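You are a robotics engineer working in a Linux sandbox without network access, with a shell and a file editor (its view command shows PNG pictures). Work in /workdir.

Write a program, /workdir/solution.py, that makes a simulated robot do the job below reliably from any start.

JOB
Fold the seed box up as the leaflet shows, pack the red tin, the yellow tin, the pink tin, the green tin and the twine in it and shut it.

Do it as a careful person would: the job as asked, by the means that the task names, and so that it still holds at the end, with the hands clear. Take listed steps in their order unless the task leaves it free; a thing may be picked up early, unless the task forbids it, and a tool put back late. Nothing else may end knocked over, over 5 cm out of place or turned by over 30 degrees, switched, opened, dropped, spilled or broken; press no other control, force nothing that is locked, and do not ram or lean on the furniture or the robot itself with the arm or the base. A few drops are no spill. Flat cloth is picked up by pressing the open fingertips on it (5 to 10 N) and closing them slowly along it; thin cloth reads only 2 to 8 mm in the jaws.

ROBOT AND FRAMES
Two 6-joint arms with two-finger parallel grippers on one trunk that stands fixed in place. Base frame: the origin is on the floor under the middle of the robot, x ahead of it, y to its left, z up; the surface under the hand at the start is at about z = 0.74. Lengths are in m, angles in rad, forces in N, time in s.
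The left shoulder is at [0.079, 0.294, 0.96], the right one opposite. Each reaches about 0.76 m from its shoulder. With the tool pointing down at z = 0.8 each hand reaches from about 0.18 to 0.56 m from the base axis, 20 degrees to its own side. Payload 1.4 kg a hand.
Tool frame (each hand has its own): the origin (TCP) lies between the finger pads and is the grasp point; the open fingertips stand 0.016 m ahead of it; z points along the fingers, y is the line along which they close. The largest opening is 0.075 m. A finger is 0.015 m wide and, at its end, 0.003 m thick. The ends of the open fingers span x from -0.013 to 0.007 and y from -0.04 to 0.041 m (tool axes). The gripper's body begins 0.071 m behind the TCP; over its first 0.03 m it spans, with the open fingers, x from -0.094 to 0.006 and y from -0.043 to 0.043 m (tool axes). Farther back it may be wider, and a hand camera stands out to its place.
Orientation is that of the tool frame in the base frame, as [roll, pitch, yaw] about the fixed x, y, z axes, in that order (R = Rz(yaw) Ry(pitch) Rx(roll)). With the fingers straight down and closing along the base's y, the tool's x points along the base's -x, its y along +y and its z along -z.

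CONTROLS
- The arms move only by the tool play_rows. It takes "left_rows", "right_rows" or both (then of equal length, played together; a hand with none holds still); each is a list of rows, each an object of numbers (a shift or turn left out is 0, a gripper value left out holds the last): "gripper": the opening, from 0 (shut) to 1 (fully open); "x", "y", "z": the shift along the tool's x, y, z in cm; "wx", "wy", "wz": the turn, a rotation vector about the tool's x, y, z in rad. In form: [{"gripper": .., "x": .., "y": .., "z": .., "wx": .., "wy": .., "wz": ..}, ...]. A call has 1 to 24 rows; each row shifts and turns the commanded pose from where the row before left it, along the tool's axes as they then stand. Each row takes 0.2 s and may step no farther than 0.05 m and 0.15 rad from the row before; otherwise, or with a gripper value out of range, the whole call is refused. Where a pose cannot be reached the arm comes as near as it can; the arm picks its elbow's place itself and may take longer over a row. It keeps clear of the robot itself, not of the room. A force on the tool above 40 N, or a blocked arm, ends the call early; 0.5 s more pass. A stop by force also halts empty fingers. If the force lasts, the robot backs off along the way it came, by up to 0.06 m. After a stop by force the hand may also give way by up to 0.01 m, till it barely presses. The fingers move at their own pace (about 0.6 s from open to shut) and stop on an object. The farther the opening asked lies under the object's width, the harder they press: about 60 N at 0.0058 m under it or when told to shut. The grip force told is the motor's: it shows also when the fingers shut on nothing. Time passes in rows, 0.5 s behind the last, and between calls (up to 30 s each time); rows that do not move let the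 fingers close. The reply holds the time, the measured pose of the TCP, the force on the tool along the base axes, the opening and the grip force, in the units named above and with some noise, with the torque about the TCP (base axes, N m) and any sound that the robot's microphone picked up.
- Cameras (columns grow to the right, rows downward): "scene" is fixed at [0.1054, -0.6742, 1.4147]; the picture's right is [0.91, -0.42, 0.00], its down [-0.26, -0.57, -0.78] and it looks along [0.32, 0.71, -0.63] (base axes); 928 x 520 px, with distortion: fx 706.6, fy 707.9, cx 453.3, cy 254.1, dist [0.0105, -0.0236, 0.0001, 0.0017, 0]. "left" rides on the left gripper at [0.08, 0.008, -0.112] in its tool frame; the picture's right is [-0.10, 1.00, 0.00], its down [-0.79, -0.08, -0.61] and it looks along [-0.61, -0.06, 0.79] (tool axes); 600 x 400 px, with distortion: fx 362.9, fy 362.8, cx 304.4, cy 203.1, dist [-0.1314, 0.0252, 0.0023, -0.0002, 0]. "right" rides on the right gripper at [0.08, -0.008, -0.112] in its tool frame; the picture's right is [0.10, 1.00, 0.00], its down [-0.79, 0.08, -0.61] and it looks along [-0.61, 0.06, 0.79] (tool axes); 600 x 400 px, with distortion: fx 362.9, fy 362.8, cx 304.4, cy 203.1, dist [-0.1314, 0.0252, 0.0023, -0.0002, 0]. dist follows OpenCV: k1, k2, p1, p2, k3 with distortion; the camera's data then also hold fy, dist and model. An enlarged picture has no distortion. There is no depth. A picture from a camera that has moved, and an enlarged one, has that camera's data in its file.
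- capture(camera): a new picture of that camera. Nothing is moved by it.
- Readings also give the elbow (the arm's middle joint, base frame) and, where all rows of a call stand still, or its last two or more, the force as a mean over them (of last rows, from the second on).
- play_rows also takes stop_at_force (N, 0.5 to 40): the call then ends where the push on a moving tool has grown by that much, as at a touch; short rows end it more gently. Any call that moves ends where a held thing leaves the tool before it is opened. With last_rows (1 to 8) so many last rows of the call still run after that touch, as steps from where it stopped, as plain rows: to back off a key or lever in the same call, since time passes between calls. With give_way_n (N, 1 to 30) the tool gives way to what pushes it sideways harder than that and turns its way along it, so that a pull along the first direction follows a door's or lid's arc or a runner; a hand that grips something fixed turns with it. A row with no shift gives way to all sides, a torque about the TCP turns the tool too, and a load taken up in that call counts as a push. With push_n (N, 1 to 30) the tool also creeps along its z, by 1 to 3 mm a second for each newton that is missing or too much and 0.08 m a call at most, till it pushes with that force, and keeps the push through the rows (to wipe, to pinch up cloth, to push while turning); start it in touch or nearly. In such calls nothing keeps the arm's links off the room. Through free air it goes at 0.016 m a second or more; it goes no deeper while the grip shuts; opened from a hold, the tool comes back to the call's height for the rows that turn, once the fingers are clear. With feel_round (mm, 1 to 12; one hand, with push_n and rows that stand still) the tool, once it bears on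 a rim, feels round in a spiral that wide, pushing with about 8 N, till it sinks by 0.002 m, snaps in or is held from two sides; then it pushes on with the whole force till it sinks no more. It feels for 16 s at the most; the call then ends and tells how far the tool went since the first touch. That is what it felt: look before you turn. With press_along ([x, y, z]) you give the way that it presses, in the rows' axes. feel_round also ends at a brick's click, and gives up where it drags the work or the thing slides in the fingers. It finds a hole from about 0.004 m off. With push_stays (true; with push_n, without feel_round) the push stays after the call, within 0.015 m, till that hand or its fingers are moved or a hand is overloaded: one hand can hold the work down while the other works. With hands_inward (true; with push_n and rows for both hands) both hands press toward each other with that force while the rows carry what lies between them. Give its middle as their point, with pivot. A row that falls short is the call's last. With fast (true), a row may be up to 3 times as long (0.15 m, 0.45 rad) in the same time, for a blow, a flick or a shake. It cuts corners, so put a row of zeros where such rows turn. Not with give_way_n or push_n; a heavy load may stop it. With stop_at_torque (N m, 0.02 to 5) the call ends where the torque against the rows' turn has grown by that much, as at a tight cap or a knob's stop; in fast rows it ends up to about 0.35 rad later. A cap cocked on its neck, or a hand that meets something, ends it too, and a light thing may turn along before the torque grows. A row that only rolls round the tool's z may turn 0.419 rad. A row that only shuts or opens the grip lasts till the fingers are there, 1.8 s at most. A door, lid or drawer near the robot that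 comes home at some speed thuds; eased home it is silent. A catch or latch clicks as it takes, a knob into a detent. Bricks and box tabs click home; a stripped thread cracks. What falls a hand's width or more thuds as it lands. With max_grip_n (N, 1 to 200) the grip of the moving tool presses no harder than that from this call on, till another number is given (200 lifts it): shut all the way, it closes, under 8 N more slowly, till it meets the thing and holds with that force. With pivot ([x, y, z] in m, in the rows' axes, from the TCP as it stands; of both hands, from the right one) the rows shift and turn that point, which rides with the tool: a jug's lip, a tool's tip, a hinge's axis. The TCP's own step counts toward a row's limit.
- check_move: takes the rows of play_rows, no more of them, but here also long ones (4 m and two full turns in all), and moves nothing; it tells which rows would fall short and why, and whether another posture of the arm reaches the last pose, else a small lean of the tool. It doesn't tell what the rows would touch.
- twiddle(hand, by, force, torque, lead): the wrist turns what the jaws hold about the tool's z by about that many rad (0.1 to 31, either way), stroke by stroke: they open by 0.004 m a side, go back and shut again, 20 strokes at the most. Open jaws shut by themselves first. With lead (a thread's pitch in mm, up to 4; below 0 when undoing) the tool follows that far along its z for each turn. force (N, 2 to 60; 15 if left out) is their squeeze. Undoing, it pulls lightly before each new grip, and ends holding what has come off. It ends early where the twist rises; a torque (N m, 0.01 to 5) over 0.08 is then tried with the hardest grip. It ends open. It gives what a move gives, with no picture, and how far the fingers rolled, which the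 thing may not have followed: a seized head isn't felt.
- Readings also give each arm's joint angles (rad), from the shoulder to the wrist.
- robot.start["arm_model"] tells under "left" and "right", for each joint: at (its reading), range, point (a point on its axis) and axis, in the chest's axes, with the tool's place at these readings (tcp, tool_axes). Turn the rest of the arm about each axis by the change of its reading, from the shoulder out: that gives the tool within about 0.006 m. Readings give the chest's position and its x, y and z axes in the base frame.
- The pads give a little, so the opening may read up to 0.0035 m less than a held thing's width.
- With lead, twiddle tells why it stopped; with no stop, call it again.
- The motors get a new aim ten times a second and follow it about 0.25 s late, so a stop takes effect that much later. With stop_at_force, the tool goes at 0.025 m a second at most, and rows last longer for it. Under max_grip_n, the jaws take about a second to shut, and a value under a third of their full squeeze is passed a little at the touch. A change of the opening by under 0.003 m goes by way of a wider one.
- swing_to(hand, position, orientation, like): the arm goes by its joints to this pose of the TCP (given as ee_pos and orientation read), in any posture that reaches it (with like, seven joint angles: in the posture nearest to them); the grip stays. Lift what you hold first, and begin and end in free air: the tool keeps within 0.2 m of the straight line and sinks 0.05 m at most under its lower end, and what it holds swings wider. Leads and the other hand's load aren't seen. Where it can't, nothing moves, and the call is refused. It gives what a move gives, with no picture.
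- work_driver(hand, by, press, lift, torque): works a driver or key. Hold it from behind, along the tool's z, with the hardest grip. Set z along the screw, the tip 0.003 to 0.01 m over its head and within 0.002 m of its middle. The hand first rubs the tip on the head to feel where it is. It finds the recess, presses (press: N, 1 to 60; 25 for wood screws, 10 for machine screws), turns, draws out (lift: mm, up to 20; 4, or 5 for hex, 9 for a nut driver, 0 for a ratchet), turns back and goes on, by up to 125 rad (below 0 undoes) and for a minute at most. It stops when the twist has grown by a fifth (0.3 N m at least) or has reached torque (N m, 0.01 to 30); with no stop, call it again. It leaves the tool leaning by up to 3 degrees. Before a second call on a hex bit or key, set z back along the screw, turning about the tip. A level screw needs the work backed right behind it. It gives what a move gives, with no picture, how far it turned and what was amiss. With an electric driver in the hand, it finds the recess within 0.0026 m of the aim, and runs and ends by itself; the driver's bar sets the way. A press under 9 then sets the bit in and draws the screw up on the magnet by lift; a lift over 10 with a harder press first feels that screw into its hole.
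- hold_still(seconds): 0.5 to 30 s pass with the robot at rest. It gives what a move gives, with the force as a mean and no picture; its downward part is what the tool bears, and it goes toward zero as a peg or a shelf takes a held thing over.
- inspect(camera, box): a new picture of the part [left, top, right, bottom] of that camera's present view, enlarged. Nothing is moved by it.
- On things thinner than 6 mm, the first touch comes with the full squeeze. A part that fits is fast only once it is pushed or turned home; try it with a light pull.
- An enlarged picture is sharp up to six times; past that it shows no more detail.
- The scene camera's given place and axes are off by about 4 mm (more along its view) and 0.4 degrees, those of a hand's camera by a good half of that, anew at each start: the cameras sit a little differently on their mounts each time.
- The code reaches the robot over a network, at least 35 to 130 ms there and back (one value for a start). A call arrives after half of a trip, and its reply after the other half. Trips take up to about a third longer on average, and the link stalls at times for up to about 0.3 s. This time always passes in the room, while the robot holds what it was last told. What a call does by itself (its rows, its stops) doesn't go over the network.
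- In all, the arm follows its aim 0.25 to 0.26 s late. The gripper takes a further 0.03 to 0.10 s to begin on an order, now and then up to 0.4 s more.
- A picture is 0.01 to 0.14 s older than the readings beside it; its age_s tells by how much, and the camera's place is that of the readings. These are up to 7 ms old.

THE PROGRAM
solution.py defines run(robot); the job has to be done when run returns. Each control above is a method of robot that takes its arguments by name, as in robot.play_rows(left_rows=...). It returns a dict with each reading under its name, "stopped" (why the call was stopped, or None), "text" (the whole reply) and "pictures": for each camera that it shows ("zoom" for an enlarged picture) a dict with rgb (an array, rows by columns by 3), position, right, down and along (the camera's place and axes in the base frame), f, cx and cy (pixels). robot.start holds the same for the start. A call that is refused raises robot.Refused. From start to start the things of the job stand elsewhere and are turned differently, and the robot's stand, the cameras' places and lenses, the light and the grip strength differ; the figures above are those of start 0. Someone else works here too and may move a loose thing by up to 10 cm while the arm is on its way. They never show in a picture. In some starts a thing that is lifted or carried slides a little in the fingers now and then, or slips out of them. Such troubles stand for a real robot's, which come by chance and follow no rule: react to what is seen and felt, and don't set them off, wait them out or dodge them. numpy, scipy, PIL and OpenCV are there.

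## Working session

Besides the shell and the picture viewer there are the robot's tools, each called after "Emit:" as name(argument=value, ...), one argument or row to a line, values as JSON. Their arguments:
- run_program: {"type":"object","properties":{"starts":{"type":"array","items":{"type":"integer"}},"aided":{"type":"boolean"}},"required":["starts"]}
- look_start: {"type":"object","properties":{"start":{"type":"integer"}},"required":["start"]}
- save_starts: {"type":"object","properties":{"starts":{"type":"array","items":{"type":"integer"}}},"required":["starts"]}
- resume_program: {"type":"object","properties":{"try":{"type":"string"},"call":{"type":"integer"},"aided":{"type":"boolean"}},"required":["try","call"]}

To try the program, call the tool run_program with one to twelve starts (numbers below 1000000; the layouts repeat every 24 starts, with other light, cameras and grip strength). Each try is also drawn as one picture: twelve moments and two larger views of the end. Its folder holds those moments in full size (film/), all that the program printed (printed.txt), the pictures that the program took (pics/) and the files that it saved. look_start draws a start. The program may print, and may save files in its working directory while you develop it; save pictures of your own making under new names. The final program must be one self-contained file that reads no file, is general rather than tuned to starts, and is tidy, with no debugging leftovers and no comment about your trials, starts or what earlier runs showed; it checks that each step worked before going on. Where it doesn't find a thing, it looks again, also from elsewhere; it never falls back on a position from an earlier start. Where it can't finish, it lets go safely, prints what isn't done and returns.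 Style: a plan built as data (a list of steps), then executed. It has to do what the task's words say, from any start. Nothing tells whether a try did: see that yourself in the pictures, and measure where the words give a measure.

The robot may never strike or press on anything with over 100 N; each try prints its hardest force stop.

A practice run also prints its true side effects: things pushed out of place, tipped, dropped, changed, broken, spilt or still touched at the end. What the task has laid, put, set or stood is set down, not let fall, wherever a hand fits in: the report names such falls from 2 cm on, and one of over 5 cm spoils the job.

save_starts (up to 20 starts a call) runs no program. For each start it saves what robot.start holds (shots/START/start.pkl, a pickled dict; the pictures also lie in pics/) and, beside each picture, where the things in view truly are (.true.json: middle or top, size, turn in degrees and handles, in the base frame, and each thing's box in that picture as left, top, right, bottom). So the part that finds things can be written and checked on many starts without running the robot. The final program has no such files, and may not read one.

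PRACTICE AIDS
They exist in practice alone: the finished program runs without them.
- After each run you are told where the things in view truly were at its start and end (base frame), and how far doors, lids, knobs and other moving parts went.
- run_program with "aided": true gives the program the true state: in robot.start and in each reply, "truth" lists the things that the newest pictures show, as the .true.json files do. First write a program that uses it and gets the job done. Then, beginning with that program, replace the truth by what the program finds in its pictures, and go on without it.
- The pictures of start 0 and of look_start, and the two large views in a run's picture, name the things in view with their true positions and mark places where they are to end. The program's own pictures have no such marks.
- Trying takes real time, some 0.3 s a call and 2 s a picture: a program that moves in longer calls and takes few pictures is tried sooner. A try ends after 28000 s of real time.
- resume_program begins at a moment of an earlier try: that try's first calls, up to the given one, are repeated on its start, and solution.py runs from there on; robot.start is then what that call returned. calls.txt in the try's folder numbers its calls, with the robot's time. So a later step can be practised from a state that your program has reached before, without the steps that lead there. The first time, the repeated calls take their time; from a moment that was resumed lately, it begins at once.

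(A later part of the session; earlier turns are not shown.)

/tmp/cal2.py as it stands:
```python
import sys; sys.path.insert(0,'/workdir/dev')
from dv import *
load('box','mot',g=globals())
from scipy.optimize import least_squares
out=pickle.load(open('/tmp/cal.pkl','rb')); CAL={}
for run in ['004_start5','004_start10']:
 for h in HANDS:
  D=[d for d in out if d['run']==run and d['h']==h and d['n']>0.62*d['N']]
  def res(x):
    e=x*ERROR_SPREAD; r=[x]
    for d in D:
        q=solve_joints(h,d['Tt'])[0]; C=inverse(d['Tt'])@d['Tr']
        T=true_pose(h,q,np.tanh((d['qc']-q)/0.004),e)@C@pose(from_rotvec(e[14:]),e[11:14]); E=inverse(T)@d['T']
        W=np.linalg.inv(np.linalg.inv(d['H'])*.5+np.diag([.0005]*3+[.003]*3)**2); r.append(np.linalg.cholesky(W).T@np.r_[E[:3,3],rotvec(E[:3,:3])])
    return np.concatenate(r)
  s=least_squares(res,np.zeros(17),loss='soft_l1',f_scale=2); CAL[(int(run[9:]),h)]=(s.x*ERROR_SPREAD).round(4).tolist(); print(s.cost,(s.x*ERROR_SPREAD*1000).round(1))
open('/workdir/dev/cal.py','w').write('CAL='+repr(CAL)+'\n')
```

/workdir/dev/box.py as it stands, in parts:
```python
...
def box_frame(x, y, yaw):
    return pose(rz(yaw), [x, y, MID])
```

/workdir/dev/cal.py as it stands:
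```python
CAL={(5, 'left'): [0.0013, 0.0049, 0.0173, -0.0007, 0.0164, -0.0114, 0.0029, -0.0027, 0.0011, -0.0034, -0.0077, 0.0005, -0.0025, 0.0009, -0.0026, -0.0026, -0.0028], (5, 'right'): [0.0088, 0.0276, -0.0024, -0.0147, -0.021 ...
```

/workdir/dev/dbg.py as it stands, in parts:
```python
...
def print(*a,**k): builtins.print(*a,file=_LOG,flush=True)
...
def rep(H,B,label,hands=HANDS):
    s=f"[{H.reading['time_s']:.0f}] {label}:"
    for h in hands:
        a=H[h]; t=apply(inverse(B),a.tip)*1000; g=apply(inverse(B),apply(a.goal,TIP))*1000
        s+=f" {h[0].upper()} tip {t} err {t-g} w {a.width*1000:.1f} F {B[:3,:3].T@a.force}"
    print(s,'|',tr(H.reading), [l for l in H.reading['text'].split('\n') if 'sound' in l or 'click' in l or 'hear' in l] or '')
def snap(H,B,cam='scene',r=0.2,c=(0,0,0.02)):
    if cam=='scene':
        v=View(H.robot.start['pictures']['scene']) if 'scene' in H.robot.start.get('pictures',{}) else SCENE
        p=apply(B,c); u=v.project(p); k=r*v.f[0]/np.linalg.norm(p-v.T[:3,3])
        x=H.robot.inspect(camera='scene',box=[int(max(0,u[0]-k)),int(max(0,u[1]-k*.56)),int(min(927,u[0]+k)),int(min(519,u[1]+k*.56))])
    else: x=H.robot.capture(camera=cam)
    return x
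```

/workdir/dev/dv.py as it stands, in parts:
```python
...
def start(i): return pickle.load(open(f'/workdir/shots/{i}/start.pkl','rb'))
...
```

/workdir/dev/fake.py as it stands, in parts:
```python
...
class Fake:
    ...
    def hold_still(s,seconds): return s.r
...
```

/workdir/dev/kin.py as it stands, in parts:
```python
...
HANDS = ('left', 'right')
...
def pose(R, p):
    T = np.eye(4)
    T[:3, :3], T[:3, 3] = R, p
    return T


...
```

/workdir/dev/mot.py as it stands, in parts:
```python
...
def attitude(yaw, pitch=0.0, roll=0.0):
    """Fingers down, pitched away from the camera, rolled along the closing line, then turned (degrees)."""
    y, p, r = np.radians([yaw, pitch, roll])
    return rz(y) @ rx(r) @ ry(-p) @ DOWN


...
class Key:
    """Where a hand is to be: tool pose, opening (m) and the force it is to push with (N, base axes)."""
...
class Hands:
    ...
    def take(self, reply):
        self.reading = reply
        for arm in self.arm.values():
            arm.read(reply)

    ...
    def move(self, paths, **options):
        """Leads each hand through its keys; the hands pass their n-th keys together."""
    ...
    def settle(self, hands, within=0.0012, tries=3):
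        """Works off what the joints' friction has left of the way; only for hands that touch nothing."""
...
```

```bash
cd /workdir; cat dev/mot.py dev/dbg.py dev/cal.py dev/e3.py dev/mk dev/fake.py
```

```text
DOWN = np.diag([-1.0, 1.0, -1.0])
OPEN = 0.075
FRICTION = np.array([4.5, 13.5, 8.0, 4.5, 7.5, 7.5]) / 1000
STIFFNESS = np.array([80.0, 80.0, 80.0, 10.0, 10.0, 10.0])
PLAY = 0.0022
# An arm's errors: joint zeros, shift and tilt of its mount, shift and turn of its camera.
ERROR_SPREAD = np.array([0.035] * 6 + [0.01, 0.005, 0.004] + [0.01] * 2 + [0.0015] * 3 + [0.004] * 3)


class Trouble(Exception):
    pass


def attitude(yaw, pitch=0.0, roll=0.0):
    """Fingers down, pitched away from the camera, rolled along the closing line, then turned (degrees)."""
    y, p, r = np.radians([yaw, pitch, roll])
    return rz(y) @ rx(r) @ ry(-p) @ DOWN


def at_tip(R, tip):
    return pose(R, np.asarray(tip) - R @ TIP)


def between(A, B, s):
    R = A[:3, :3] @ from_rotvec(s * rotvec(A[:3, :3].T @ B[:3, :3]))
    return at_tip(R, (1 - s) * apply(A, TIP) + s * apply(B, TIP))


def read_pose(hand, reading):
    return pose(Rot.from_euler('xyz', reading[hand + '_orientation']).as_matrix(), reading[hand + '_ee_pos'])


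def mount(hand, error):
    R = from_rotvec([error[9], error[10], 0.0])
    return pose(R, SHOULDER[hand] - R @ SHOULDER[hand] + error[6:9])


def wrist_sag(hand, q):
    points, axes, T = chain(hand, q)
    torque = np.sum(np.cross(apply(T, [-0.035, 0, -0.11]) - points, [0, 0, -9.0]) * axes, 1)
    return np.tanh(torque / 0.05) * [0, 0, 0, 0.004, 0.002, 0.004]


def true_pose(hand, q, side, error):
    return mount(hand, error) @ forward(hand, q + error[:6] + wrist_sag(hand, q) - PLAY * side)


class Key:
    """Where a hand is to be: tool pose, opening (m) and the force it is to push with (N, base axes)."""

    def __init__(self, T, grip=None, push=(0, 0, 0), speed=0.15, by_joints=False, rest=0):
        self.T, self.grip, self.push = T, grip, np.array(push, float)
        self.speed, self.by_joints, self.rest = speed, by_joints, rest


class Arm:
    def __init__(self, hand, reading):
        self.hand = hand
        self.error = np.zeros(17)
        self.side, self.bias, self.push = np.zeros(6), np.zeros(6), np.zeros(3)
        self.sent = read_pose(hand, reading)
        self.read(reading)
        self.aim = self.q.copy()
        self.grip = self.width

    def read(self, reading):
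        self.q = solve_joints(self.hand, read_pose(self.hand, reading))[0]
        self.width = reading[self.hand + '_gripper_width']
        self.force = np.array(reading.get(self.hand + '_mean force', reading[self.hand + '_contact_force']))

    @property
    def T(self):
        return true_pose(self.hand, self.q, self.side, self.error)

    @property
    def tip(self):
        return apply(self.T, TIP)

    @property
    def goal(self):
        return true_pose(self.hand, self.aim, self.side, self.error)

    def joints(self, T):
        q, room = solve_joints(self.hand, inverse(mount(self.hand, self.error)) @ T)
        q = q - self.error[:6]
        return q - wrist_sag(self.hand, q), min(room + 0.03, np.min(q - Q_LOW), np.min(Q_HIGH - q))

    def row(self, q, push, grip):
        """The row that leads the joints to q, allowing for their friction and for the push."""
        self.side = np.clip(self.side + (q - self.aim - PLAY * self.side) / 0.004, -1, 1)
        self.aim, self.push = q + PLAY * self.side, push
        lead = jacobian(self.hand, q, TIP)[:3].T @ push / STIFFNESS
        command = np.clip(self.aim + FRICTION * self.side + self.bias + lead, Q_LOW + 0.005, Q_HIGH - 0.005)
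        T = forward(self.hand, command)
        step = inverse(self.sent) @ T
        shift, turn = step[:3, 3], rotvec(step[:3, :3])
        share = min(1.0, 0.0495 / max(np.linalg.norm(shift), 1e-9), 0.149 / max(np.linalg.norm(turn), 1e-9))
        self.sent = self.sent @ pose(from_rotvec(turn * share), shift * share)
        row = dict(zip(('x', 'y', 'z', 'wx', 'wy', 'wz'), map(float, np.r_[100 * shift, turn] * share)))
        if grip is not None and abs(grip - self.grip) > 1e-6:
            self.grip = grip
            row['gripper'] = float(np.clip(grip / OPEN, 0, 1))
        return row


class Hands:
    def __init__(self, robot):
        self.robot = robot
        self.reading = robot.start
        self.arm = {h: Arm(h, robot.start) for h in HANDS}

    def __getitem__(self, hand):
        return self.arm[hand]

    def take(self, reply):
        self.reading = reply
        for arm in self.arm.values():
            arm.read(reply)

    def play(self, rows, **options):
        count = len(next(iter(rows.values())))
        for k in range(0, count, 24):
            reply = self.robot.play_rows(**{h + '_rows': r[k:k + 24] for h, r in rows.items()}, **options)
            self.take(reply)
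            if reply['stopped'] or 'short' in reply['text']:
                print('!!', reply['stopped'], [l for l in reply['text'].split('\n') if 'short' in l])

    def move(self, paths, **options):
        """Leads each hand through its keys; the hands pass their n-th keys together."""
        rows = {h: [] for h in paths}
        for n in range(max(map(len, paths.values()))):
            keys = {h: path[min(n, len(path) - 1)] for h, path in paths.items()}
            legs = {h: self.leg(self[h], key) for h, key in keys.items()}
            count = max(c for c, _ in legs.values())
            rest = max(key.rest for key in keys.values())
            for h, key in keys.items():
                arm, grip, push = self[h], self[h].grip, self[h].push
                for k in range(count + rest):
                    s = min(1.0, (k + 1) / count)
                    width = None if key.grip is None else grip + s * (key.grip - grip)
                    if width is not None and s < 1 and min(abs(width - arm.grip), abs(width - key.grip)) < 0.0035:
                        width = None
                    rows[h].append(arm.row(legs[h][1](s), push + s * (key.push - push), width))
        self.play(rows, **options)

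    @staticmethod
    def leg(arm, key):
        A, start = arm.goal, arm.aim - PLAY * arm.side
        end, room = arm.joints(key.T)
        if room < -0.01:
            print('!! out of reach', arm.hand, round(room, 3), end.round(2))

        def joints(s):
            return start + s * (end - start) if key.by_joints else arm.joints(between(A, key.T, s))[0]
        poses = [forward(arm.hand, joints(s)) for s in np.linspace(0, 1, 5)]
        way = 4 * max(np.linalg.norm(P[:3, 3] - Q[:3, 3]) for P, Q in zip(poses, poses[1:]))
        turn = 4 * max(np.linalg.norm(rotvec(P[:3, :3].T @ Q[:3, :3])) for P, Q in zip(poses, poses[1:]))
        return max(1, int(np.ceil(max(way / min(0.2 * key.speed, 0.042), turn / min(1.6 * key.speed, 0.13)) - 0.05))), joints

    def settle(self, hands, within=0.0012, tries=3):
        """Works off what the joints' friction has left of the way; only for hands that touch nothing."""
        for _ in range(tries):
            rows = {}
            for arm in map(self.arm.get, hands):
                if np.linalg.norm(apply(arm.goal, TIP) - arm.tip) > within:
                    miss, side = arm.aim - arm.q, arm.side.copy()
                    turned = (miss * side < 0) & (np.abs(miss) > 0.003)
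                    arm.bias = np.clip(arm.bias + np.where(turned, 0.6, 1.0) * miss, -0.03, 0.03)
                    target = arm.aim - PLAY * side
                    arm.side = np.where(turned, np.sign(miss), side)
                    arm.aim = target + PLAY * arm.side
                    rows[arm.hand] = [arm.row(target, arm.push, None)]
            if not rows:
                break
            self.play(rows)
import pickle, time, builtins
_LOG=open('log.txt','w')
def print(*a,**k): builtins.print(*a,file=_LOG,flush=True)
np.set_printoptions(precision=1, suppress=True, linewidth=200)
SHORT={'left side':'FS','right side':'NS','left front ear':'FFE','left back ear':'FBE','right front ear':'NFE','right back ear':'NBE','front wall':'front','wall top':'top','inner wall':'inner','back wall':'back','lid':'lid','lid flap':'flap','left lid wing':'FW','right lid wing':'NW'}
def tr(r):
    out=[]
    for t in r.get('truth') or []:
        if t['name']=='seed box': out.insert(0,f"box {t['centre']} {(t['yaw'])%360-180} tilt {t['tilt']}")
        elif t['name'][9:] in SHORT and t['name'].startswith('seed box'): out.append(f"{SHORT[t['name'][9:]]}={t['now']:.0f}")
    return ' '.join(o for o in out if not o.endswith(('=0','=-0')))
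def true_box(r):
    P={t['name']:t for t in r['truth']}; b=P['seed box']
    return box_frame(b['centre'][0],b['centre'][1],np.radians(b['yaw']-180))
def rep(H,B,label,hands=HANDS):
    s=f"[{H.reading['time_s']:.0f}] {label}:"
    for h in hands:
        a=H[h]; t=apply(inverse(B),a.tip)*1000; g=apply(inverse(B),apply(a.goal,TIP))*1000
        s+=f" {h[0].upper()} tip {t} err {t-g} w {a.width*1000:.1f} F {B[:3,:3].T@a.force}"
    print(s,'|',tr(H.reading), [l for l in H.reading['text'].split('\n') if 'sound' in l or 'click' in l or 'hear' in l] or '')
def snap(H,B,cam='scene',r=0.2,c=(0,0,0.02)):
    if cam=='scene':
        v=View(H.robot.start['pictures']['scene']) if 'scene' in H.robot.start.get('pictures',{}) else SCENE
        p=apply(B,c); u=v.project(p); k=r*v.f[0]/np.linalg.norm(p-v.T[:3,3])
        x=H.robot.inspect(camera='scene',box=[int(max(0,u[0]-k)),int(max(0,u[1]-k*.56)),int(min(927,u[0]+k)),int(min(519,u[1]+k*.56))])
    else: x=H.robot.capture(camera=cam)
    return x
CAL={(5, 'left'): [0.0013, 0.0049, 0.0173, -0.0007, 0.0164, -0.0114, 0.0029, -0.0027, 0.0011, -0.0034, -0.0077, 0.0005, -0.0025, 0.0009, -0.0026, -0.0026, -0.0028], (5, 'right'): [0.0088, 0.0276, -0.0024, -0.0147, -0.021, -0.0303, -0.0021, 0.0014, 0.0034, 0.0071, -0.0206, 0.0003, -0.0, 0.0025, -0.0084, -0.006, -0.0056], (10, 'left'): [-0.0091, 0.01, 0.0184, 0.0405, 0.0321, 0.0107, 0.0122, -0.0017, -0.0005, -0.0022, -0.0173, -0.001, -0.0013, -0.0015, 0.0004, -0.002, -0.0004], (10, 'right'): [-0.0066, 0.0227, 0.006, 0.0336, 0.0367, 0.0139, 0.0107, -0.0039, 0.0029, -0.0019, -0.0191, -0.0004, 0.0009, -0.0009, 0.0009, 0.0009, 0.0013]}
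def run(robot):
    H=Hands(robot); n=10 if robot.start['left_ee_pos'][1]>0.18 else 5
    for h in HANDS: H[h].error=np.array(CAL[n,h])
    B=box_frame(.392,.126,np.radians(-19.3)) if n==10 else box_frame(.3577,.0668,np.radians(-7.6))
    def K(u,v,w,yaw,pitch=0,roll=0,f=(0,0,0),pt=(0,0,16),**k):
        R=attitude(yaw,pitch,roll); return Key(B@pose(R,(np.array([u,v,w])-R@np.array(pt))/1000),push=B[:3,:3]@np.array(f,float),**k)
    L=['left']; lean=-25 if n==10 else -4; pt=(0,30,16)
    if n==5:
        def P(d,w,lean=lean,f=(0,0),**k): return K(96.5+d,55,w,-90,0,lean,pt=pt,f=(f[0],0,f[1]),**k)
        hold=(20,-62); r0=51.5
    else:
        def P(d,w,lean=lean,f=(0,0),**k): return K(0,134.2+d,w,0,0,lean,pt=pt,f=(0,f[0],f[1]),**k)
        hold=(0,40); r0=50
    H.move({'right':[K(*hold,60,0,0,35,grip=0,by_joints=True),K(*hold,8,0,0,35),K(*hold,1.5,0,0,35,speed=0.03),K(*hold,1.5,0,0,35,f=(0,0,-10),rest=1)],'left':[P(r0+8,100,grip=0.06,by_joints=True),P(r0+8,20),P(r0+8,8,speed=.04)]}); H.settle(L); rep(H,B,'over')
    H.move({'left':[P(r0+8,-1.5,speed=0.02,f=(0,-1.5),rest=1)]}); rep(H,B,'table',L)
    H.move({'left':[P(r0,-1.5,speed=0.02,f=(-1,-1)),P(r0,-1.5,f=(-4,0),rest=1)]}); rep(H,B,'edge',L); snap(H,B,'left')
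    for a,f in [(4,4),(8,4),(13,3),(20,2),(30,1),(45,0)]:
        c,s=np.cos(np.radians(a)),np.sin(np.radians(a)); r=r0
        H.move({'left':[P(r*c+1.5*s,r*s-1.5*c-a/5,speed=0.03,f=(-f,0))]}); rep(H,B,f'a{a}',L)
        if a in(20,): snap(H,B,'left')
    def arc(a,r=40):
        c,s=np.cos(np.radians(a)),np.sin(np.radians(a)); return P(r*c+1.5*s,r*s-1.5*c,lean=-3 if n==5 else -15,speed=.05)
    H.move({'left':[arc(60),arc(75),arc(90)]}); rep(H,B,'90',L); snap(H,B,'left')
    for top in (120,150,None):
        H.move({'left':[P(55,35,speed=.05)]}); rep(H,B,'released',L); 
        H.take(robot.hold_still(seconds=4)); rep(H,B,'4s',L); snap(H,B)
        if top:
            H.move({'left':[P(55,15,speed=.05)]+[arc(a) for a in range(45,top+1,15)]}); rep(H,B,f'to {top}',L); snap(H,B)
            if top==150: H.take(robot.hold_still(seconds=6)); rep(H,B,'held',L)
            H.move({'left':[arc(a) for a in range(top,89,-15)]}); rep(H,B,'back to 90',L)
#!/bin/bash
cd /workdir/dev; for f in "$@"; do cat $f.py; echo; echo; done > ../solution.py; python3 -m py_compile ../solution.py
import sys; sys.path.insert(0,'/workdir/dev')
import dv, numpy as np
from dv import *
class Fake:
    """Moves exactly as told; for catching slips of the pen and poses out of reach."""
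    Refused=type('Refused',(Exception,),{})
    def __init__(s,i):
        s.start=dv.start(i); s.start['truth']=list(dv.truth(i).values()); s.r=dict(s.start); s.n=0
        s.T={h:pose(Rot.from_euler('xyz',s.r[h+'_orientation']).as_matrix(),s.r[h+'_ee_pos']) for h in HANDS}
    def play_rows(s,**k):
        s.r=dict(s.r); s.n+=1
        for h in HANDS:
            for row in k.get(h+'_rows',[]):
                s.T[h]=s.T[h]@pose(from_rotvec([row.get(a,0) for a in('wx','wy','wz')]),[row.get(a,0)/100 for a in 'xyz'])
                if 'gripper' in row: s.r[h+'_gripper_width']=row['gripper']*.075
            s.r[h+'_ee_pos']=s.T[h][:3,3].tolist(); s.r[h+'_orientation']=Rot.from_matrix(s.T[h][:3,:3]).as_euler('xyz').tolist()
        s.r['time_s']+=0.6+0.2*max(len(k.get(h+'_rows',[])) for h in HANDS); return s.r
    def hold_still(s,seconds): return s.r
    def capture(s,camera): return dict(pictures=s.start['pictures'])
    def inspect(s,camera,box): return dict(pictures={'zoom':s.start['pictures'][camera]})
if __name__=='__main__':
    os.chdir('/tmp'); g={}; exec(compile(open('/workdir/solution.py').read(),'solution.py','exec'),g)
    for i in sys.argv[1:]:
        f=Fake(int(i)); g['run'](f); print('time',f.r['time_s'],'calls',f.n); os.system('grep -a !! /tmp/log.txt | head -20')
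```

View /tmp/a.png

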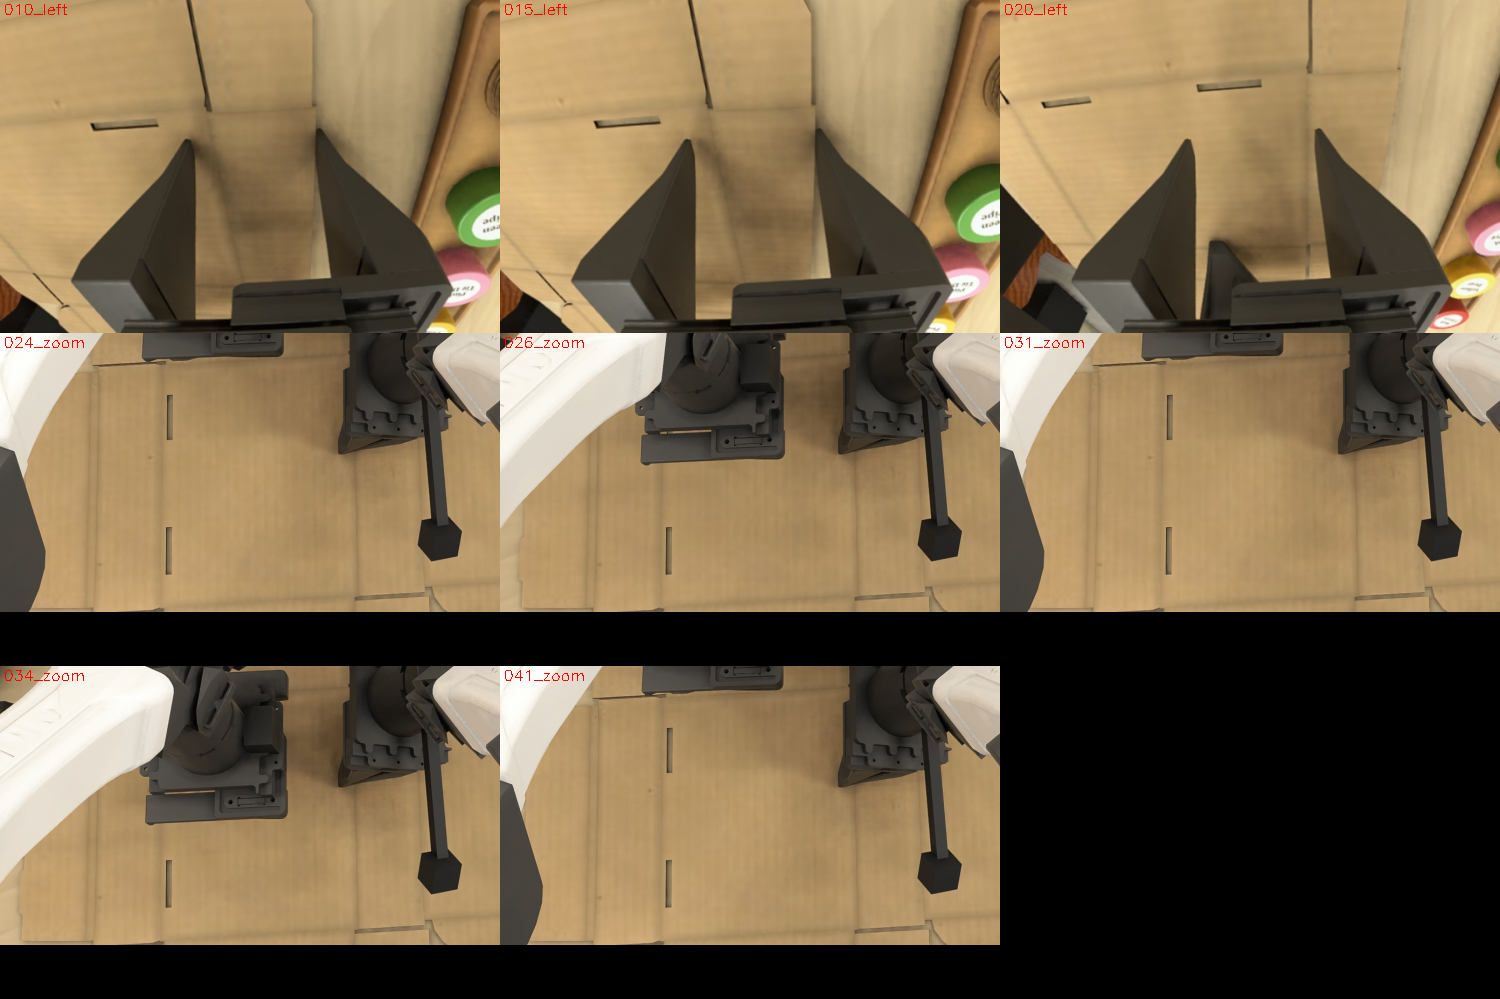

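View /tmp/b.png

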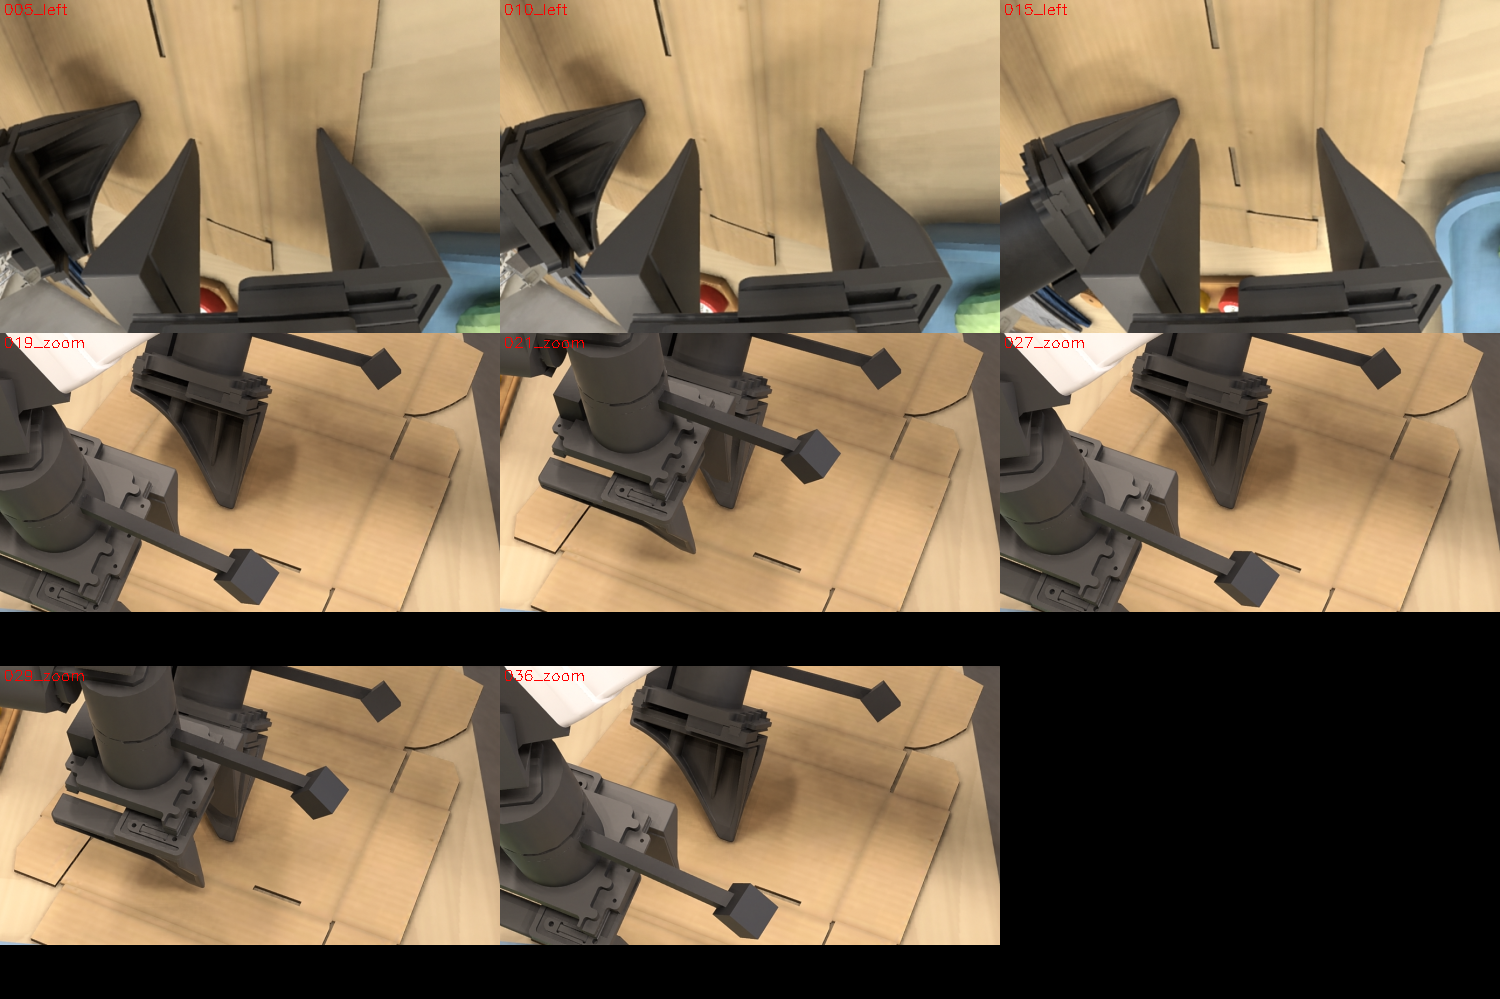

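```bash
cd /workdir; ls runs runs/006_start5 pics start0 start0/pics; cat runs/006_start5/log.txt | cut -c1-220; cat dev/dv.py dev/mon.py; ls /tmp/*.py /tmp/*.png
```

```text
pics:

runs:
002_start0
003_start0
004_start10
004_start5
005_start10
005_start5
006_start10
006_start5

runs/006_start5:
calls.txt
film
film.png
log.txt
pics
printed.txt
solution.py

start0:
pics

start0/pics:
000_left.json
000_left.png
000_right.json
000_right.png
000_scene.json
000_scene.png
[9] over: L tip [127.5  54.4  10.8] err [ 1.4 -0.6  0.7] w 60.2 F [ 1.4 -1.2 -0.1] R tip [ 21.  -65.1   1.6] err [ 1.  -3.1  0.1] w 0.0 F [ 0.4 -1.1 10.7] | box [0.358, 0.067, 0.741] -8.0 tilt 0 
[10] table: L tip [126.2  54.3   0.1] err [ 0.1 -0.7 -0.5] w 60.1 F [0.1 0.9 1.9] | box [0.358, 0.067, 0.741] -8.0 tilt 0 
[12] edge: L tip [114.3  53.7   0.3] err [-3.8 -1.3 -0.3] w 60.2 F [ 3.9 -0.1  2.2] | box [0.358, 0.067, 0.741] -8.0 tilt 0 
[12] a4: L tip [113.9  54.1   0.8] err [-4.2 -0.9 -2.6] w 60.3 F [ 8.2 -1.6 -1.2] | box [0.357, 0.067, 0.741] -7.0 tilt 0 FS=1 
[13] a8: L tip [113.2  54.3   0.8] err [-4.6 -0.7 -5.3] w 60.3 F [ 2.9  1.3 -1.8] | box [0.357, 0.067, 0.741] -7.0 tilt 0 FS=1 
[14] a13: L tip [113.9  54.4   1.4] err [-3.2 -0.6 -8.2] w 60.3 F [ 3.4 -0.5 -1.9] | box [0.357, 0.067, 0.741] -7.0 tilt 0 FS=1 
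[15] a20: L tip [115.   54.4   5. ] err [-0.5 -0.6 -9.3] w 60.2 F [ 8.5 -2.2 -2. ] | box [0.357, 0.067, 0.741] -7.0 tilt 0 FS=3 
[16] a30: L tip [103.8  55.9  13.4] err [-8.1  0.9 -7.2] w 59.9 F [ 5.9 -2.6 -0.9] | box [0.357, 0.067, 0.741] -7.0 tilt 0 FS=1 
[17] a45: L tip [103.6  54.   22.7] err [-0.4 -1.  -5.7] w 59.9 F [ 6.3 -3.  -0.7] | box [0.357, 0.067, 0.741] -7.0 tilt 0 FS=1 
[18] 90: L tip [66.5 53.6 37.2] err [-1.5 -1.4 -4.4] w 59.9 F [ 3.9 -1.7 -0.2] | box [0.357, 0.067, 0.741] -7.0 tilt 0 FS=1 
[20] released: L tip [121.2  52.2  34. ] err [-0.4 -2.7 -3.1] w 59.9 F [-6.3  2.7  0.1] | box [0.357, 0.067, 0.741] -7.0 tilt 0 FS=1 
[24] 4s: L tip [121.7  52.3  34.2] err [ 0.1 -2.7 -2.9] w 59.9 F [-4.   1.1  0.1] | box [0.357, 0.068, 0.741] -7.0 tilt 0 FS=1 
[27] to 120: L tip [46.7 52.  32.9] err [-1.1 -3.  -4.1] w 59.9 F [ 2.5 -1.6 -0.2] | box [0.357, 0.068, 0.741] -7.0 tilt 0 FS=1 
[28] back to 90: L tip [66.2 52.7 38.3] err [-1.9 -2.3 -3.3] w 59.9 F [-5.5  2.3  0.5] | box [0.357, 0.068, 0.741] -7.0 tilt 0 FS=1 
[30] released: L tip [122.1  52.3  34. ] err [ 0.5 -2.7 -3.1] w 59.9 F [-4.2  1.9 -0.2] | box [0.357, 0.068, 0.741] -7.0 tilt 0 FS=1 
[35] 4s: L tip [122.5  52.5  34.1] err [ 0.9 -2.5 -3. ] w 59.9 F [-3.7  1.1  0.2] | box [0.357, 0.068, 0.741] -7.0 tilt 0 FS=1 
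[38] to 150: L tip [29.7 52.7 18.2] err [-3.  -2.3 -4.7] w 59.9 F [ 3.3 -0.6 -0.8] | box [0.357, 0.068, 0.741] -7.0 tilt 0 FS=1 
[44] held: L tip [28.6 53.1 18. ] err [-4.1 -1.9 -4.9] w 59.9 F [ 2.5 -0.8 -0.8] | box [0.357, 0.068, 0.741] -7.0 tilt 0 FS=1 
[46] back to 90: L tip [66.8 52.8 37.4] err [-1.2 -2.2 -4.2] w 59.9 F [-4.6  1.6  0.7] | box [0.357, 0.068, 0.741] -7.0 tilt 0 FS=1 
[48] released: L tip [121.2  52.6  33.5] err [-0.4 -2.4 -3.6] w 59.9 F [-4.7  1.3 -0.4] | box [0.357, 0.068, 0.741] -7.0 tilt 0 FS=1 
[52] 4s: L tip [121.7  52.7  33.6] err [ 0.1 -2.3 -3.5] w 59.9 F [-3.9  1.2  0.1] | box [0.357, 0.068, 0.741] -7.0 tilt 0 FS=1 
import sys,os,json,pickle,glob
D='/workdir/dev/'
def load(*names,g=None):
    for n in names: exec(compile(open(D+n+'.py').read(),n+'.py','exec'),g)
load('kin','cam',g=globals())
from PIL import Image
np.set_printoptions(precision=4,suppress=True,linewidth=170)
def pic(path):
    d=json.load(open(path[:-4]+'.json')); d['rgb']=np.array(Image.open(path).convert('RGB')); return d
def start(i): return pickle.load(open(f'/workdir/shots/{i}/start.pkl','rb'))
def truth(i):
    T={}
    for c in ['scene','left','right']:
        for t in json.load(open(f'/workdir/shots/{i}/pics/000_{c}.true.json'))['things']: T[t['name']]=t
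    return T
def ortho(v,T,x0,x1,y0,y1,res,z=0.0):
    xs=np.arange(x1,x0,-res); ys=np.arange(y1,y0,-res)
    P=np.stack(np.broadcast_arrays(xs[:,None],ys[None,:],z),-1)
    uv=v.project(apply(T,P)).astype(np.float32)
    return cv2.remap(v.rgb,uv[...,0],uv[...,1],cv2.INTER_CUBIC)
def montage(ims,cols,path,size=None):
    if size: ims=[cv2.resize(i,size,interpolation=cv2.INTER_AREA) for i in ims]
    h=max(i.shape[0] for i in ims); w=max(i.shape[1] for i in ims)
    rows=(len(ims)+cols-1)//cols; M=np.zeros((rows*h,cols*w,3),np.uint8)
    for k,i in enumerate(ims): M[(k//cols)*h:(k//cols)*h+i.shape[0],(k%cols)*w:(k%cols)*w+i.shape[1]]=i
    Image.fromarray(M).save(path)
def scatter(series,w=320,h=240,title=''):
    im=np.full((h,w,3),255,np.uint8); X=np.concatenate([s[0] for s in series]); Y=np.concatenate([s[1] for s in series])
    x0,x1,y0,y1=X.min(),X.max()+1e-9,Y.min(),Y.max()+1e-9
    f=lambda x,y:(int(10+(x-x0)/(x1-x0)*(w-20)),int(h-10-(y-y0)/(y1-y0)*(h-30)))
    cv2.line(im,f(x0,0),f(x1,0),(180,180,180)); cv2.line(im,f(0,y0),f(0,y1),(180,180,180))
    for s,c in zip(series,[(255,0,0),(0,0,255),(0,150,0),(200,120,0),(0,0,0),(150,0,150)]*5):
        for x,y in zip(*s): cv2.circle(im,f(x,y),2,c,-1)
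    cv2.putText(im,f'{title} x {x0:.3g}..{x1:.3g} y {y0:.3g}..{y1:.3g}',(3,12),0,0.4,(0,0,0)); cv2.rectangle(im,(0,0),(w-1,h-1),(0,0,0))
    return im
import sys; sys.path.insert(0,'/workdir/dev')
from dv import *
run=sys.argv[1]; pat=sys.argv[2] if len(sys.argv)>2 else ''; a=int(sys.argv[3]) if len(sys.argv)>3 else 0; b=int(sys.argv[4]) if len(sys.argv)>4 else 99; cols=int(sys.argv[5]) if len(sys.argv)>5 else 3
fs=[f for f in sorted(glob.glob(f'/workdir/runs/{run}/pics/*.png')) if pat in os.path.basename(f) and not os.path.basename(f).startswith('000')][a:b]
ims=[]; W=1500//cols
for f in fs:
    im=np.array(Image.open(f).convert('RGB')); im=cv2.resize(im,(W,int(W*im.shape[0]/im.shape[1])),interpolation=cv2.INTER_AREA); cv2.putText(im,os.path.basename(f)[:-4],(3,14),0,0.5,(255,0,0),1); ims.append(im)
montage(ims,cols,'/tmp/a.png'); print(len(fs))
/tmp/004_start10.png
/tmp/004_start5.png
/tmp/a.png
/tmp/all.png
/tmp/b.png
/tmp/cal.py
/tmp/cal2.py
/tmp/f.py
/tmp/flat.py
/tmp/g.py
/tmp/h.py
/tmp/k.py
/tmp/k2.py
/tmp/kp.py
/tmp/m.py
/tmp/o.py
/tmp/t.py
```

View /workdir/start0/pics/000_scene.png

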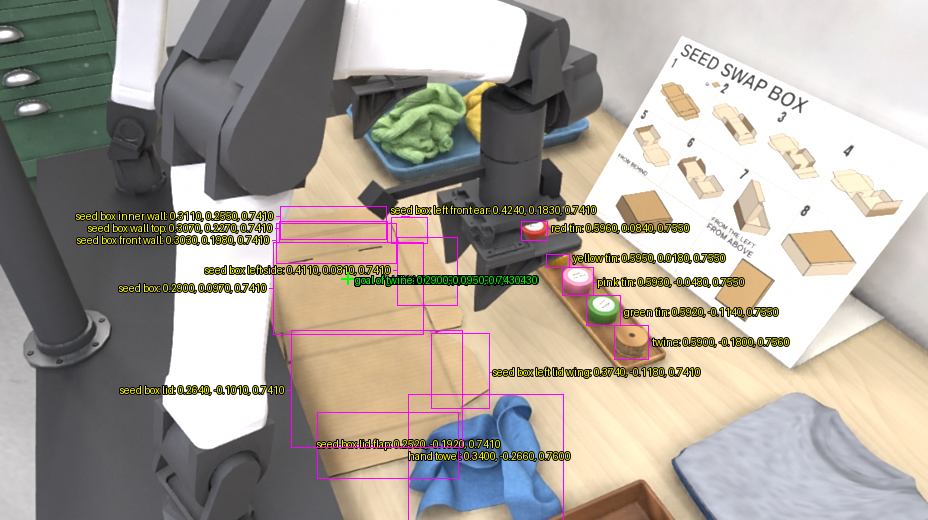

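```bash
cd /workdir/dev; cp /tmp/flat.py /tmp/cal2.py . 2>/dev/null; mv flat.py old_flat.py; mv cal2.py old_cal2.py
cat > e4.py <<'EOF'
def run(robot):
    H=Hands(robot); n=10 if robot.start['left_ee_pos'][1]>0.18 else 5
    for h in HANDS: H[h].error=np.array(CAL[n,h])
    B=box_frame(.392,.126,np.radians(-19.3)) if n==10 else box_frame(.3577,.0668,np.radians(-7.6))
    def K(u,v,w,yaw,pitch=0,roll=0,f=(0,0,0),pt=(0,0,16),**k):
        R=attitude(yaw,pitch,roll); return Key(B@pose(R,(np.array([u,v,w])-R@np.array(pt))/1000),push=B[:3,:3]@np.array(f,float),**k)
    L=['left']; R_=['right']
    cs=lambda a:(np.cos(np.radians(a)),np.sin(np.radians(a)))
    if n==10:
        # near side, outer pad pushes outward from the robot
        def P(d,w,lean=-8,f=(0,0),op=60,**k): return K(-96.5-d,45,w,-90,0,-lean,pt=(0,-op/2,16),f=(-f[0],0,f[1]),**k)
        hold=(30,-62); r0=51.5
    else:
        def P(d,w,lean=0,f=(0,0),op=60,**k): return K(96.5+d,45,w,-90,0,lean,pt=(0,op/2,16),f=(f[0],0,f[1]),**k)
        hold=(-20,-62); r0=51.5
    H.move({'right':[K(*hold,60,0,0,35,grip=0,by_joints=True),K(*hold,8,0,0,35),K(*hold,1.5,0,0,35,speed=0.03),K(*hold,1.5,0,0,35,f=(0,0,-10),rest=1)]})
    if n==10:
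        H.move({'left':[P(r0+8,100,grip=0.06,by_joints=True),P(r0+8,20),P(r0+8,8,speed=.04)]}); H.settle(L); rep(H,B,'over')
        H.move({'left':[P(r0+8,-1.5,speed=0.02,f=(0,-1.5),rest=1)]}); rep(H,B,'table',L)
        H.move({'left':[P(r0,-1.5,speed=0.02,f=(-1,-1)),P(r0,-1.5,f=(-3,0),rest=1)]}); rep(H,B,'edge',L); snap(H,B,'left')
        for a,f in [(4,3),(8,3),(13,3),(20,2),(30,1),(45,0)]:
            c,s=cs(a); r=r0
            H.move({'left':[P(r*c+1.5*s,r*s-1.5*c-a/5,speed=0.03,f=(-f,0))]}); rep(H,B,f'a{a}',L)
            if a in(20,): snap(H,B,'left')
    else:
        def Q(w,roll,op,f=0,**k): return K(80.5,45,w,-90,0,roll,pt=(0,-op/2,16),f=(0,0,-f),**k)
        H.move({'left':[Q(100,-3,75,grip=0.075,by_joints=True),Q(20,-3,75),Q(8,-3,75,speed=.04)]}); H.settle(L); rep(H,B,'over')
        H.move({'left':[Q(1.5,-3,75,f=8,speed=.02,rest=1)]}); rep(H,B,'down',L); snap(H,B,'left')
        H.move({'left':[Q(1.5,-3,70,f=8,grip=0,rest=5)]},max_grip_n=4); rep(H,B,'pinch',L); print(H.reading['text']); snap(H,B,'left')
        for b in (1,5,10,16,24):
            H.move({'left':[Q(1.5,b,H['left'].width*1000,f=8,speed=.04)]}); rep(H,B,f'roll {b}',L)
        snap(H,B,'left')
        H.move({'left':[Q(1.5,24,70,f=4,grip=.075,rest=2)]},max_grip_n=200); rep(H,B,'opened',L)
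        H.move({'left':[Q(1.5,0,75,f=2),P(r0+6,3,op=75)]}); rep(H,B,'back',L); snap(H,B,'left')
        H.move({'left':[P(r0,3,op=75,f=(-1.5,0),speed=.03),P(r0*.87,18,op=75,f=(-1.5,0),speed=.03),P(r0*.7,26,op=75,f=(-.5,0),grip=.06,speed=.03)]}); rep(H,B,'45',L)
    def arc(a,r=40,op=60):
        c,s=cs(a); return P(r*c+1.5*s,r*s-1.5*c,lean=0,speed=.05,op=op)
    H.move({'left':[arc(60),arc(75),arc(90)]}); rep(H,B,'90',L); snap(H,B,'left')
    for top in (120,150,170,None):
        H.move({'left':[P(56,38,lean=0,speed=.05)]}); rep(H,B,'released',L); 
        H.take(robot.hold_still(seconds=4)); rep(H,B,'4s',L); snap(H,B,'left')
        if top:
            H.move({'left':[P(56,20,lean=0,speed=.05)]+[arc(a) for a in range(45,top,15)]+[arc(top)]}); rep(H,B,f'to {top}',L); snap(H,B,'left')
            if top==170: H.take(robot.hold_still(seconds=6)); rep(H,B,'held',L)
            for a in range(top-20,59,-20): H.move({'left':[arc(a)]}); rep(H,B,f'back {a}',L)
EOF
./mk kin cam box mot dbg cal e4; python3 fake.py 10 5; sed -i 's/{t\[.now.\]:.0f}/{t["now"]:.1f}/' dbg.py; grep -n now dbg.py; python3 --version
```

```text
time 48.60000000000001 calls 32
time 54.80000000000001 calls 35
10:        elif t['name'][9:] in SHORT and t['name'].startswith('seed box'): out.append(f"{SHORT[t['name'][9:]]}={t["now"]:.1f}")
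Python 3.13.15
```

```bash
cd /workdir/dev; sed -i "s/{t\[\"now\"\]:.1f}/{t['now']:.1f}/; s/endswith(('=0','=-0'))/endswith(('=0.0','=-0.0'))/" dbg.py; ./mk kin cam box mot dbg cal e4
```

```text
(no output)
```

Emit:
run_program(
  starts=[5,10],
  aided=true,
)

```text
start 5: the program ran to its end; ended at 81 s after 53 calls; force stops 0; side effects: swap box is still touched; picture: runs/007_start5/film.png
truly, at the start (base frame, m): seed box middle [0.358, 0.067, 0.741], turned 172.0 degrees; red tin middle [0.574, -0.141, 0.755], turned 143.0 degrees; seed box inside top [0.357, 0.065, 0.743], turned 172.0 degrees; yellow tin middle [0.582, -0.076, 0.755], turned 160.0 degrees; pink tin middle [0.59, -0.01, 0.755], turned 177.0 degrees; green tin middle [0.598, 0.055, 0.755], turned -166.0 degrees; twine middle [0.606, 0.121, 0.756], turned 83.0 degrees; seed box front wall middle [0.371, 0.168, 0.741], turned to -0.0 degrees (shut 90.0, open 0.0); seed box wall top middle [0.375, 0.197, 0.741], turned to -0.0 degrees (shut 90.0, open 0.0); seed box inner wall middle [0.379, 0.225, 0.741], turned to -0.0 degrees (shut 90.0, open 0.0); seed box right front ear middle [0.25, 0.185, 0.741], turned to -0.0 degrees (shut 90.0, open 0.0); red sock middle [0.314, -0.519, 0.767]; seed box left front ear middle [0.492, 0.153, 0.741], turned to -0.0 degrees (shut 90.0, open 0.0); seed box right side middle [0.237, 0.083, 0.741], turned to 0.0 degrees (shut 90.0, open 0.0); dark wooden tray middle [0.378, -0.515, 0.76], turned -90.0 degrees; seed box left side middle [0.479, 0.051, 0.741], turned to 0.0 degrees (shut 90.0, open 0.0)
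truly, at the end (base frame, m): seed box middle [0.358, 0.068, 0.741], turned 172.0 degrees; red tin middle [0.574, -0.141, 0.755], turned 143.0 degrees; seed box inside top [0.358, 0.066, 0.743], turned 172.0 degrees; yellow tin middle [0.582, -0.076, 0.755], turned 160.0 degrees; pink tin middle [0.59, -0.01, 0.755], turned 177.0 degrees; green tin middle [0.598, 0.055, 0.755], turned -166.0 degrees; twine middle [0.606, 0.121, 0.756], turned 83.0 degrees; seed box back wall middle [0.344, -0.034, 0.741], turned to 0.1 degrees (shut 90.0, open 0.0); seed box left side middle [0.479, 0.051, 0.742], turned to 0.8 degrees (shut 90.0, open 0.0); seed box left front ear middle [0.492, 0.153, 0.742], turned to -0.0 degrees (shut 90.0, open 0.0); seed box right back ear middle [0.223, -0.017, 0.742], turned to 0.1 degrees (shut 90.0, open 0.0); seed box right side middle [0.237, 0.084, 0.742], turned to 0.1 degrees (shut 90.0, open 0.0); seed box lid middle [0.331, -0.13, 0.742], turned to -0.1 degrees (shut 90.0, open 0.0); seed box front wall middle [0.371, 0.169, 0.742], turned to 0.1 degrees (shut 90.0, open 0.0); seed box left back ear middle [0.465, -0.049, 0.742], turned to 0.0 degrees (shut 90.0, open 0.0); seed box wall top middle [0.375, 0.198, 0.742], turned to -0.0 degrees (shut 90.0, open 0.0)
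truly, parts that move: seed box front wall turns from 90 (shut) to 0 (open) degrees: -0 at the start, -0 to 0.1 on the way, 0.1 at the end; seed box wall top turns from 90 (shut) to 0 (open) degrees: -0 at the start, -0 to -0 on the way, -0 at the end; seed box inner wall turns from 90 (shut) to 0 (open) degrees: -0 at the start, -0 to -0 on the way, -0 at the end; seed box right front ear turns from 90 (shut) to 0 (open) degrees: -0 at the start, -0 to -0 on the way, -0 at the end; seed box left front ear turns from 90 (shut) to 0 (open) degrees: -0 at the start, -0 to -0 on the way, -0 at the end; seed box right side turns from 90 (shut) to 0 (open) degrees: 0 at the start, 0 to 0.1 on the way, 0.1 at the end; seed box left side turns from 90 (shut) to 0 (open) degrees: 0 at the start, 0 to 16.6 on the way, 0.8 at the end; seed box back wall turns from 90 (shut) to 0 (open) degrees: 0 at the start, 0 to 0.1 on the way, 0.1 at the end

start 10: the program ran to its end; ended at 73 s after 47 calls; force stops 0; side effects: swap box is still touched; picture: runs/007_start10/film.png
truly, at the start (base frame, m): seed box middle [0.392, 0.126, 0.741], turned 161.0 degrees; red tin middle [0.635, 0.097, 0.755], turned -31.0 degrees; seed box inside top [0.391, 0.125, 0.743], turned 161.0 degrees; yellow tin middle [0.634, 0.031, 0.755], turned -14.0 degrees; pink tin middle [0.633, -0.035, 0.755], turned 3.0 degrees; green tin middle [0.633, -0.101, 0.755], turned 20.0 degrees; twine middle [0.632, -0.167, 0.756], turned -91.0 degrees; seed box lid flap middle [0.296, -0.149, 0.741], turned to 0.0 degrees (shut 90.0, open 0.0); seed box right side middle [0.277, 0.167, 0.741], turned to 0.0 degrees (shut 90.0, open 0.0); seed box lid middle [0.326, -0.062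, 0.741], turned to 0.0 degrees (shut 90.0, open 0.0); seed box right front ear middle [0.311, 0.263, 0.741], turned to -0.0 degrees (shut 90.0, open 0.0); seed box front wall middle [0.426, 0.223, 0.741], turned to -0.0 degrees (shut 90.0, open 0.0); seed box wall top middle [0.435, 0.25, 0.741], turned to -0.0 degrees (shut 90.0, open 0.0); seed box inner wall middle [0.445, 0.277, 0.741], turned to -0.0 degrees (shut 90.0, open 0.0); hand towel middle [0.39, -0.267, 0.76]; seed box left lid wing middle [0.43, -0.102, 0.741], turned to 0.0 degrees (shut 90.0, open 0.0)
truly, at the end (base frame, m): seed box middle [0.393, 0.126, 0.741], turned 160.0 degrees; red tin middle [0.635, 0.097, 0.755], turned -31.0 degrees; seed box inside top [0.392, 0.125, 0.743], turned 160.0 degrees; yellow tin middle [0.634, 0.031, 0.755], turned -14.0 degrees; pink tin middle [0.633, -0.035, 0.755], turned 3.0 degrees; green tin middle [0.633, -0.101, 0.755], turned 20.0 degrees; twine middle [0.632, -0.167, 0.756], turned -91.0 degrees; seed box back wall middle [0.359, 0.03, 0.741], turned to 0.1 degrees (shut 90.0, open 0.0); seed box right side middle [0.278, 0.167, 0.742], turned to 1.2 degrees (shut 90.0, open 0.0); seed box right front ear middle [0.312, 0.264, 0.742], turned to -0.0 degrees (shut 90.0, open 0.0); seed box left back ear middle [0.474, -0.011, 0.742], turned to 0.1 degrees (shut 90.0, open 0.0); seed box left side middle [0.508, 0.085, 0.742], turned to 0.1 degrees (shut 90.0, open 0.0); seed box lid middle [0.326, -0.061, 0.742], turned to -0.0 degrees (shut 90.0, open 0.0); seed box front wall middle [0.427, 0.223, 0.742], turned to -0.0 degrees (shut 90.0, open 0.0); seed box left lid wing middle [0.43, -0.102, 0.742], turned to 0.0 degrees (shut 90.0, open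 0.0); seed box right back ear middle [0.244, 0.071, 0.742], turned to 0.0 degrees (shut 90.0, open 0.0)
truly, parts that move: seed box lid flap turns from 90 (shut) to 0 (open) degrees: 0 at the start, 0 to 0 on the way, 0 at the end; seed box right side turns from 90 (shut) to 0 (open) degrees: 0 at the start, 0 to 2.4 on the way, 1.2 at the end; seed box lid turns from 90 (shut) to 0 (open) degrees: 0 at the start, -0.1 to 0 on the way, -0 at the end; seed box right front ear turns from 90 (shut) to 0 (open) degrees: -0 at the start, -0 to -0 on the way, -0 at the end; seed box front wall turns from 90 (shut) to 0 (open) degrees: -0 at the start, -0 to -0 on the way, -0 at the end; seed box wall top turns from 90 (shut) to 0 (open) degrees: -0 at the start, -0 to -0 on the way, -0 at the end; seed box inner wall turns from 90 (shut) to 0 (open) degrees: -0 at the start, -0 to -0 on the way, 0 at the end; seed box left lid wing turns from 90 (shut) to 0 (open) degrees: 0 at the start, 0 to 0 on the way, 0 at the end
```

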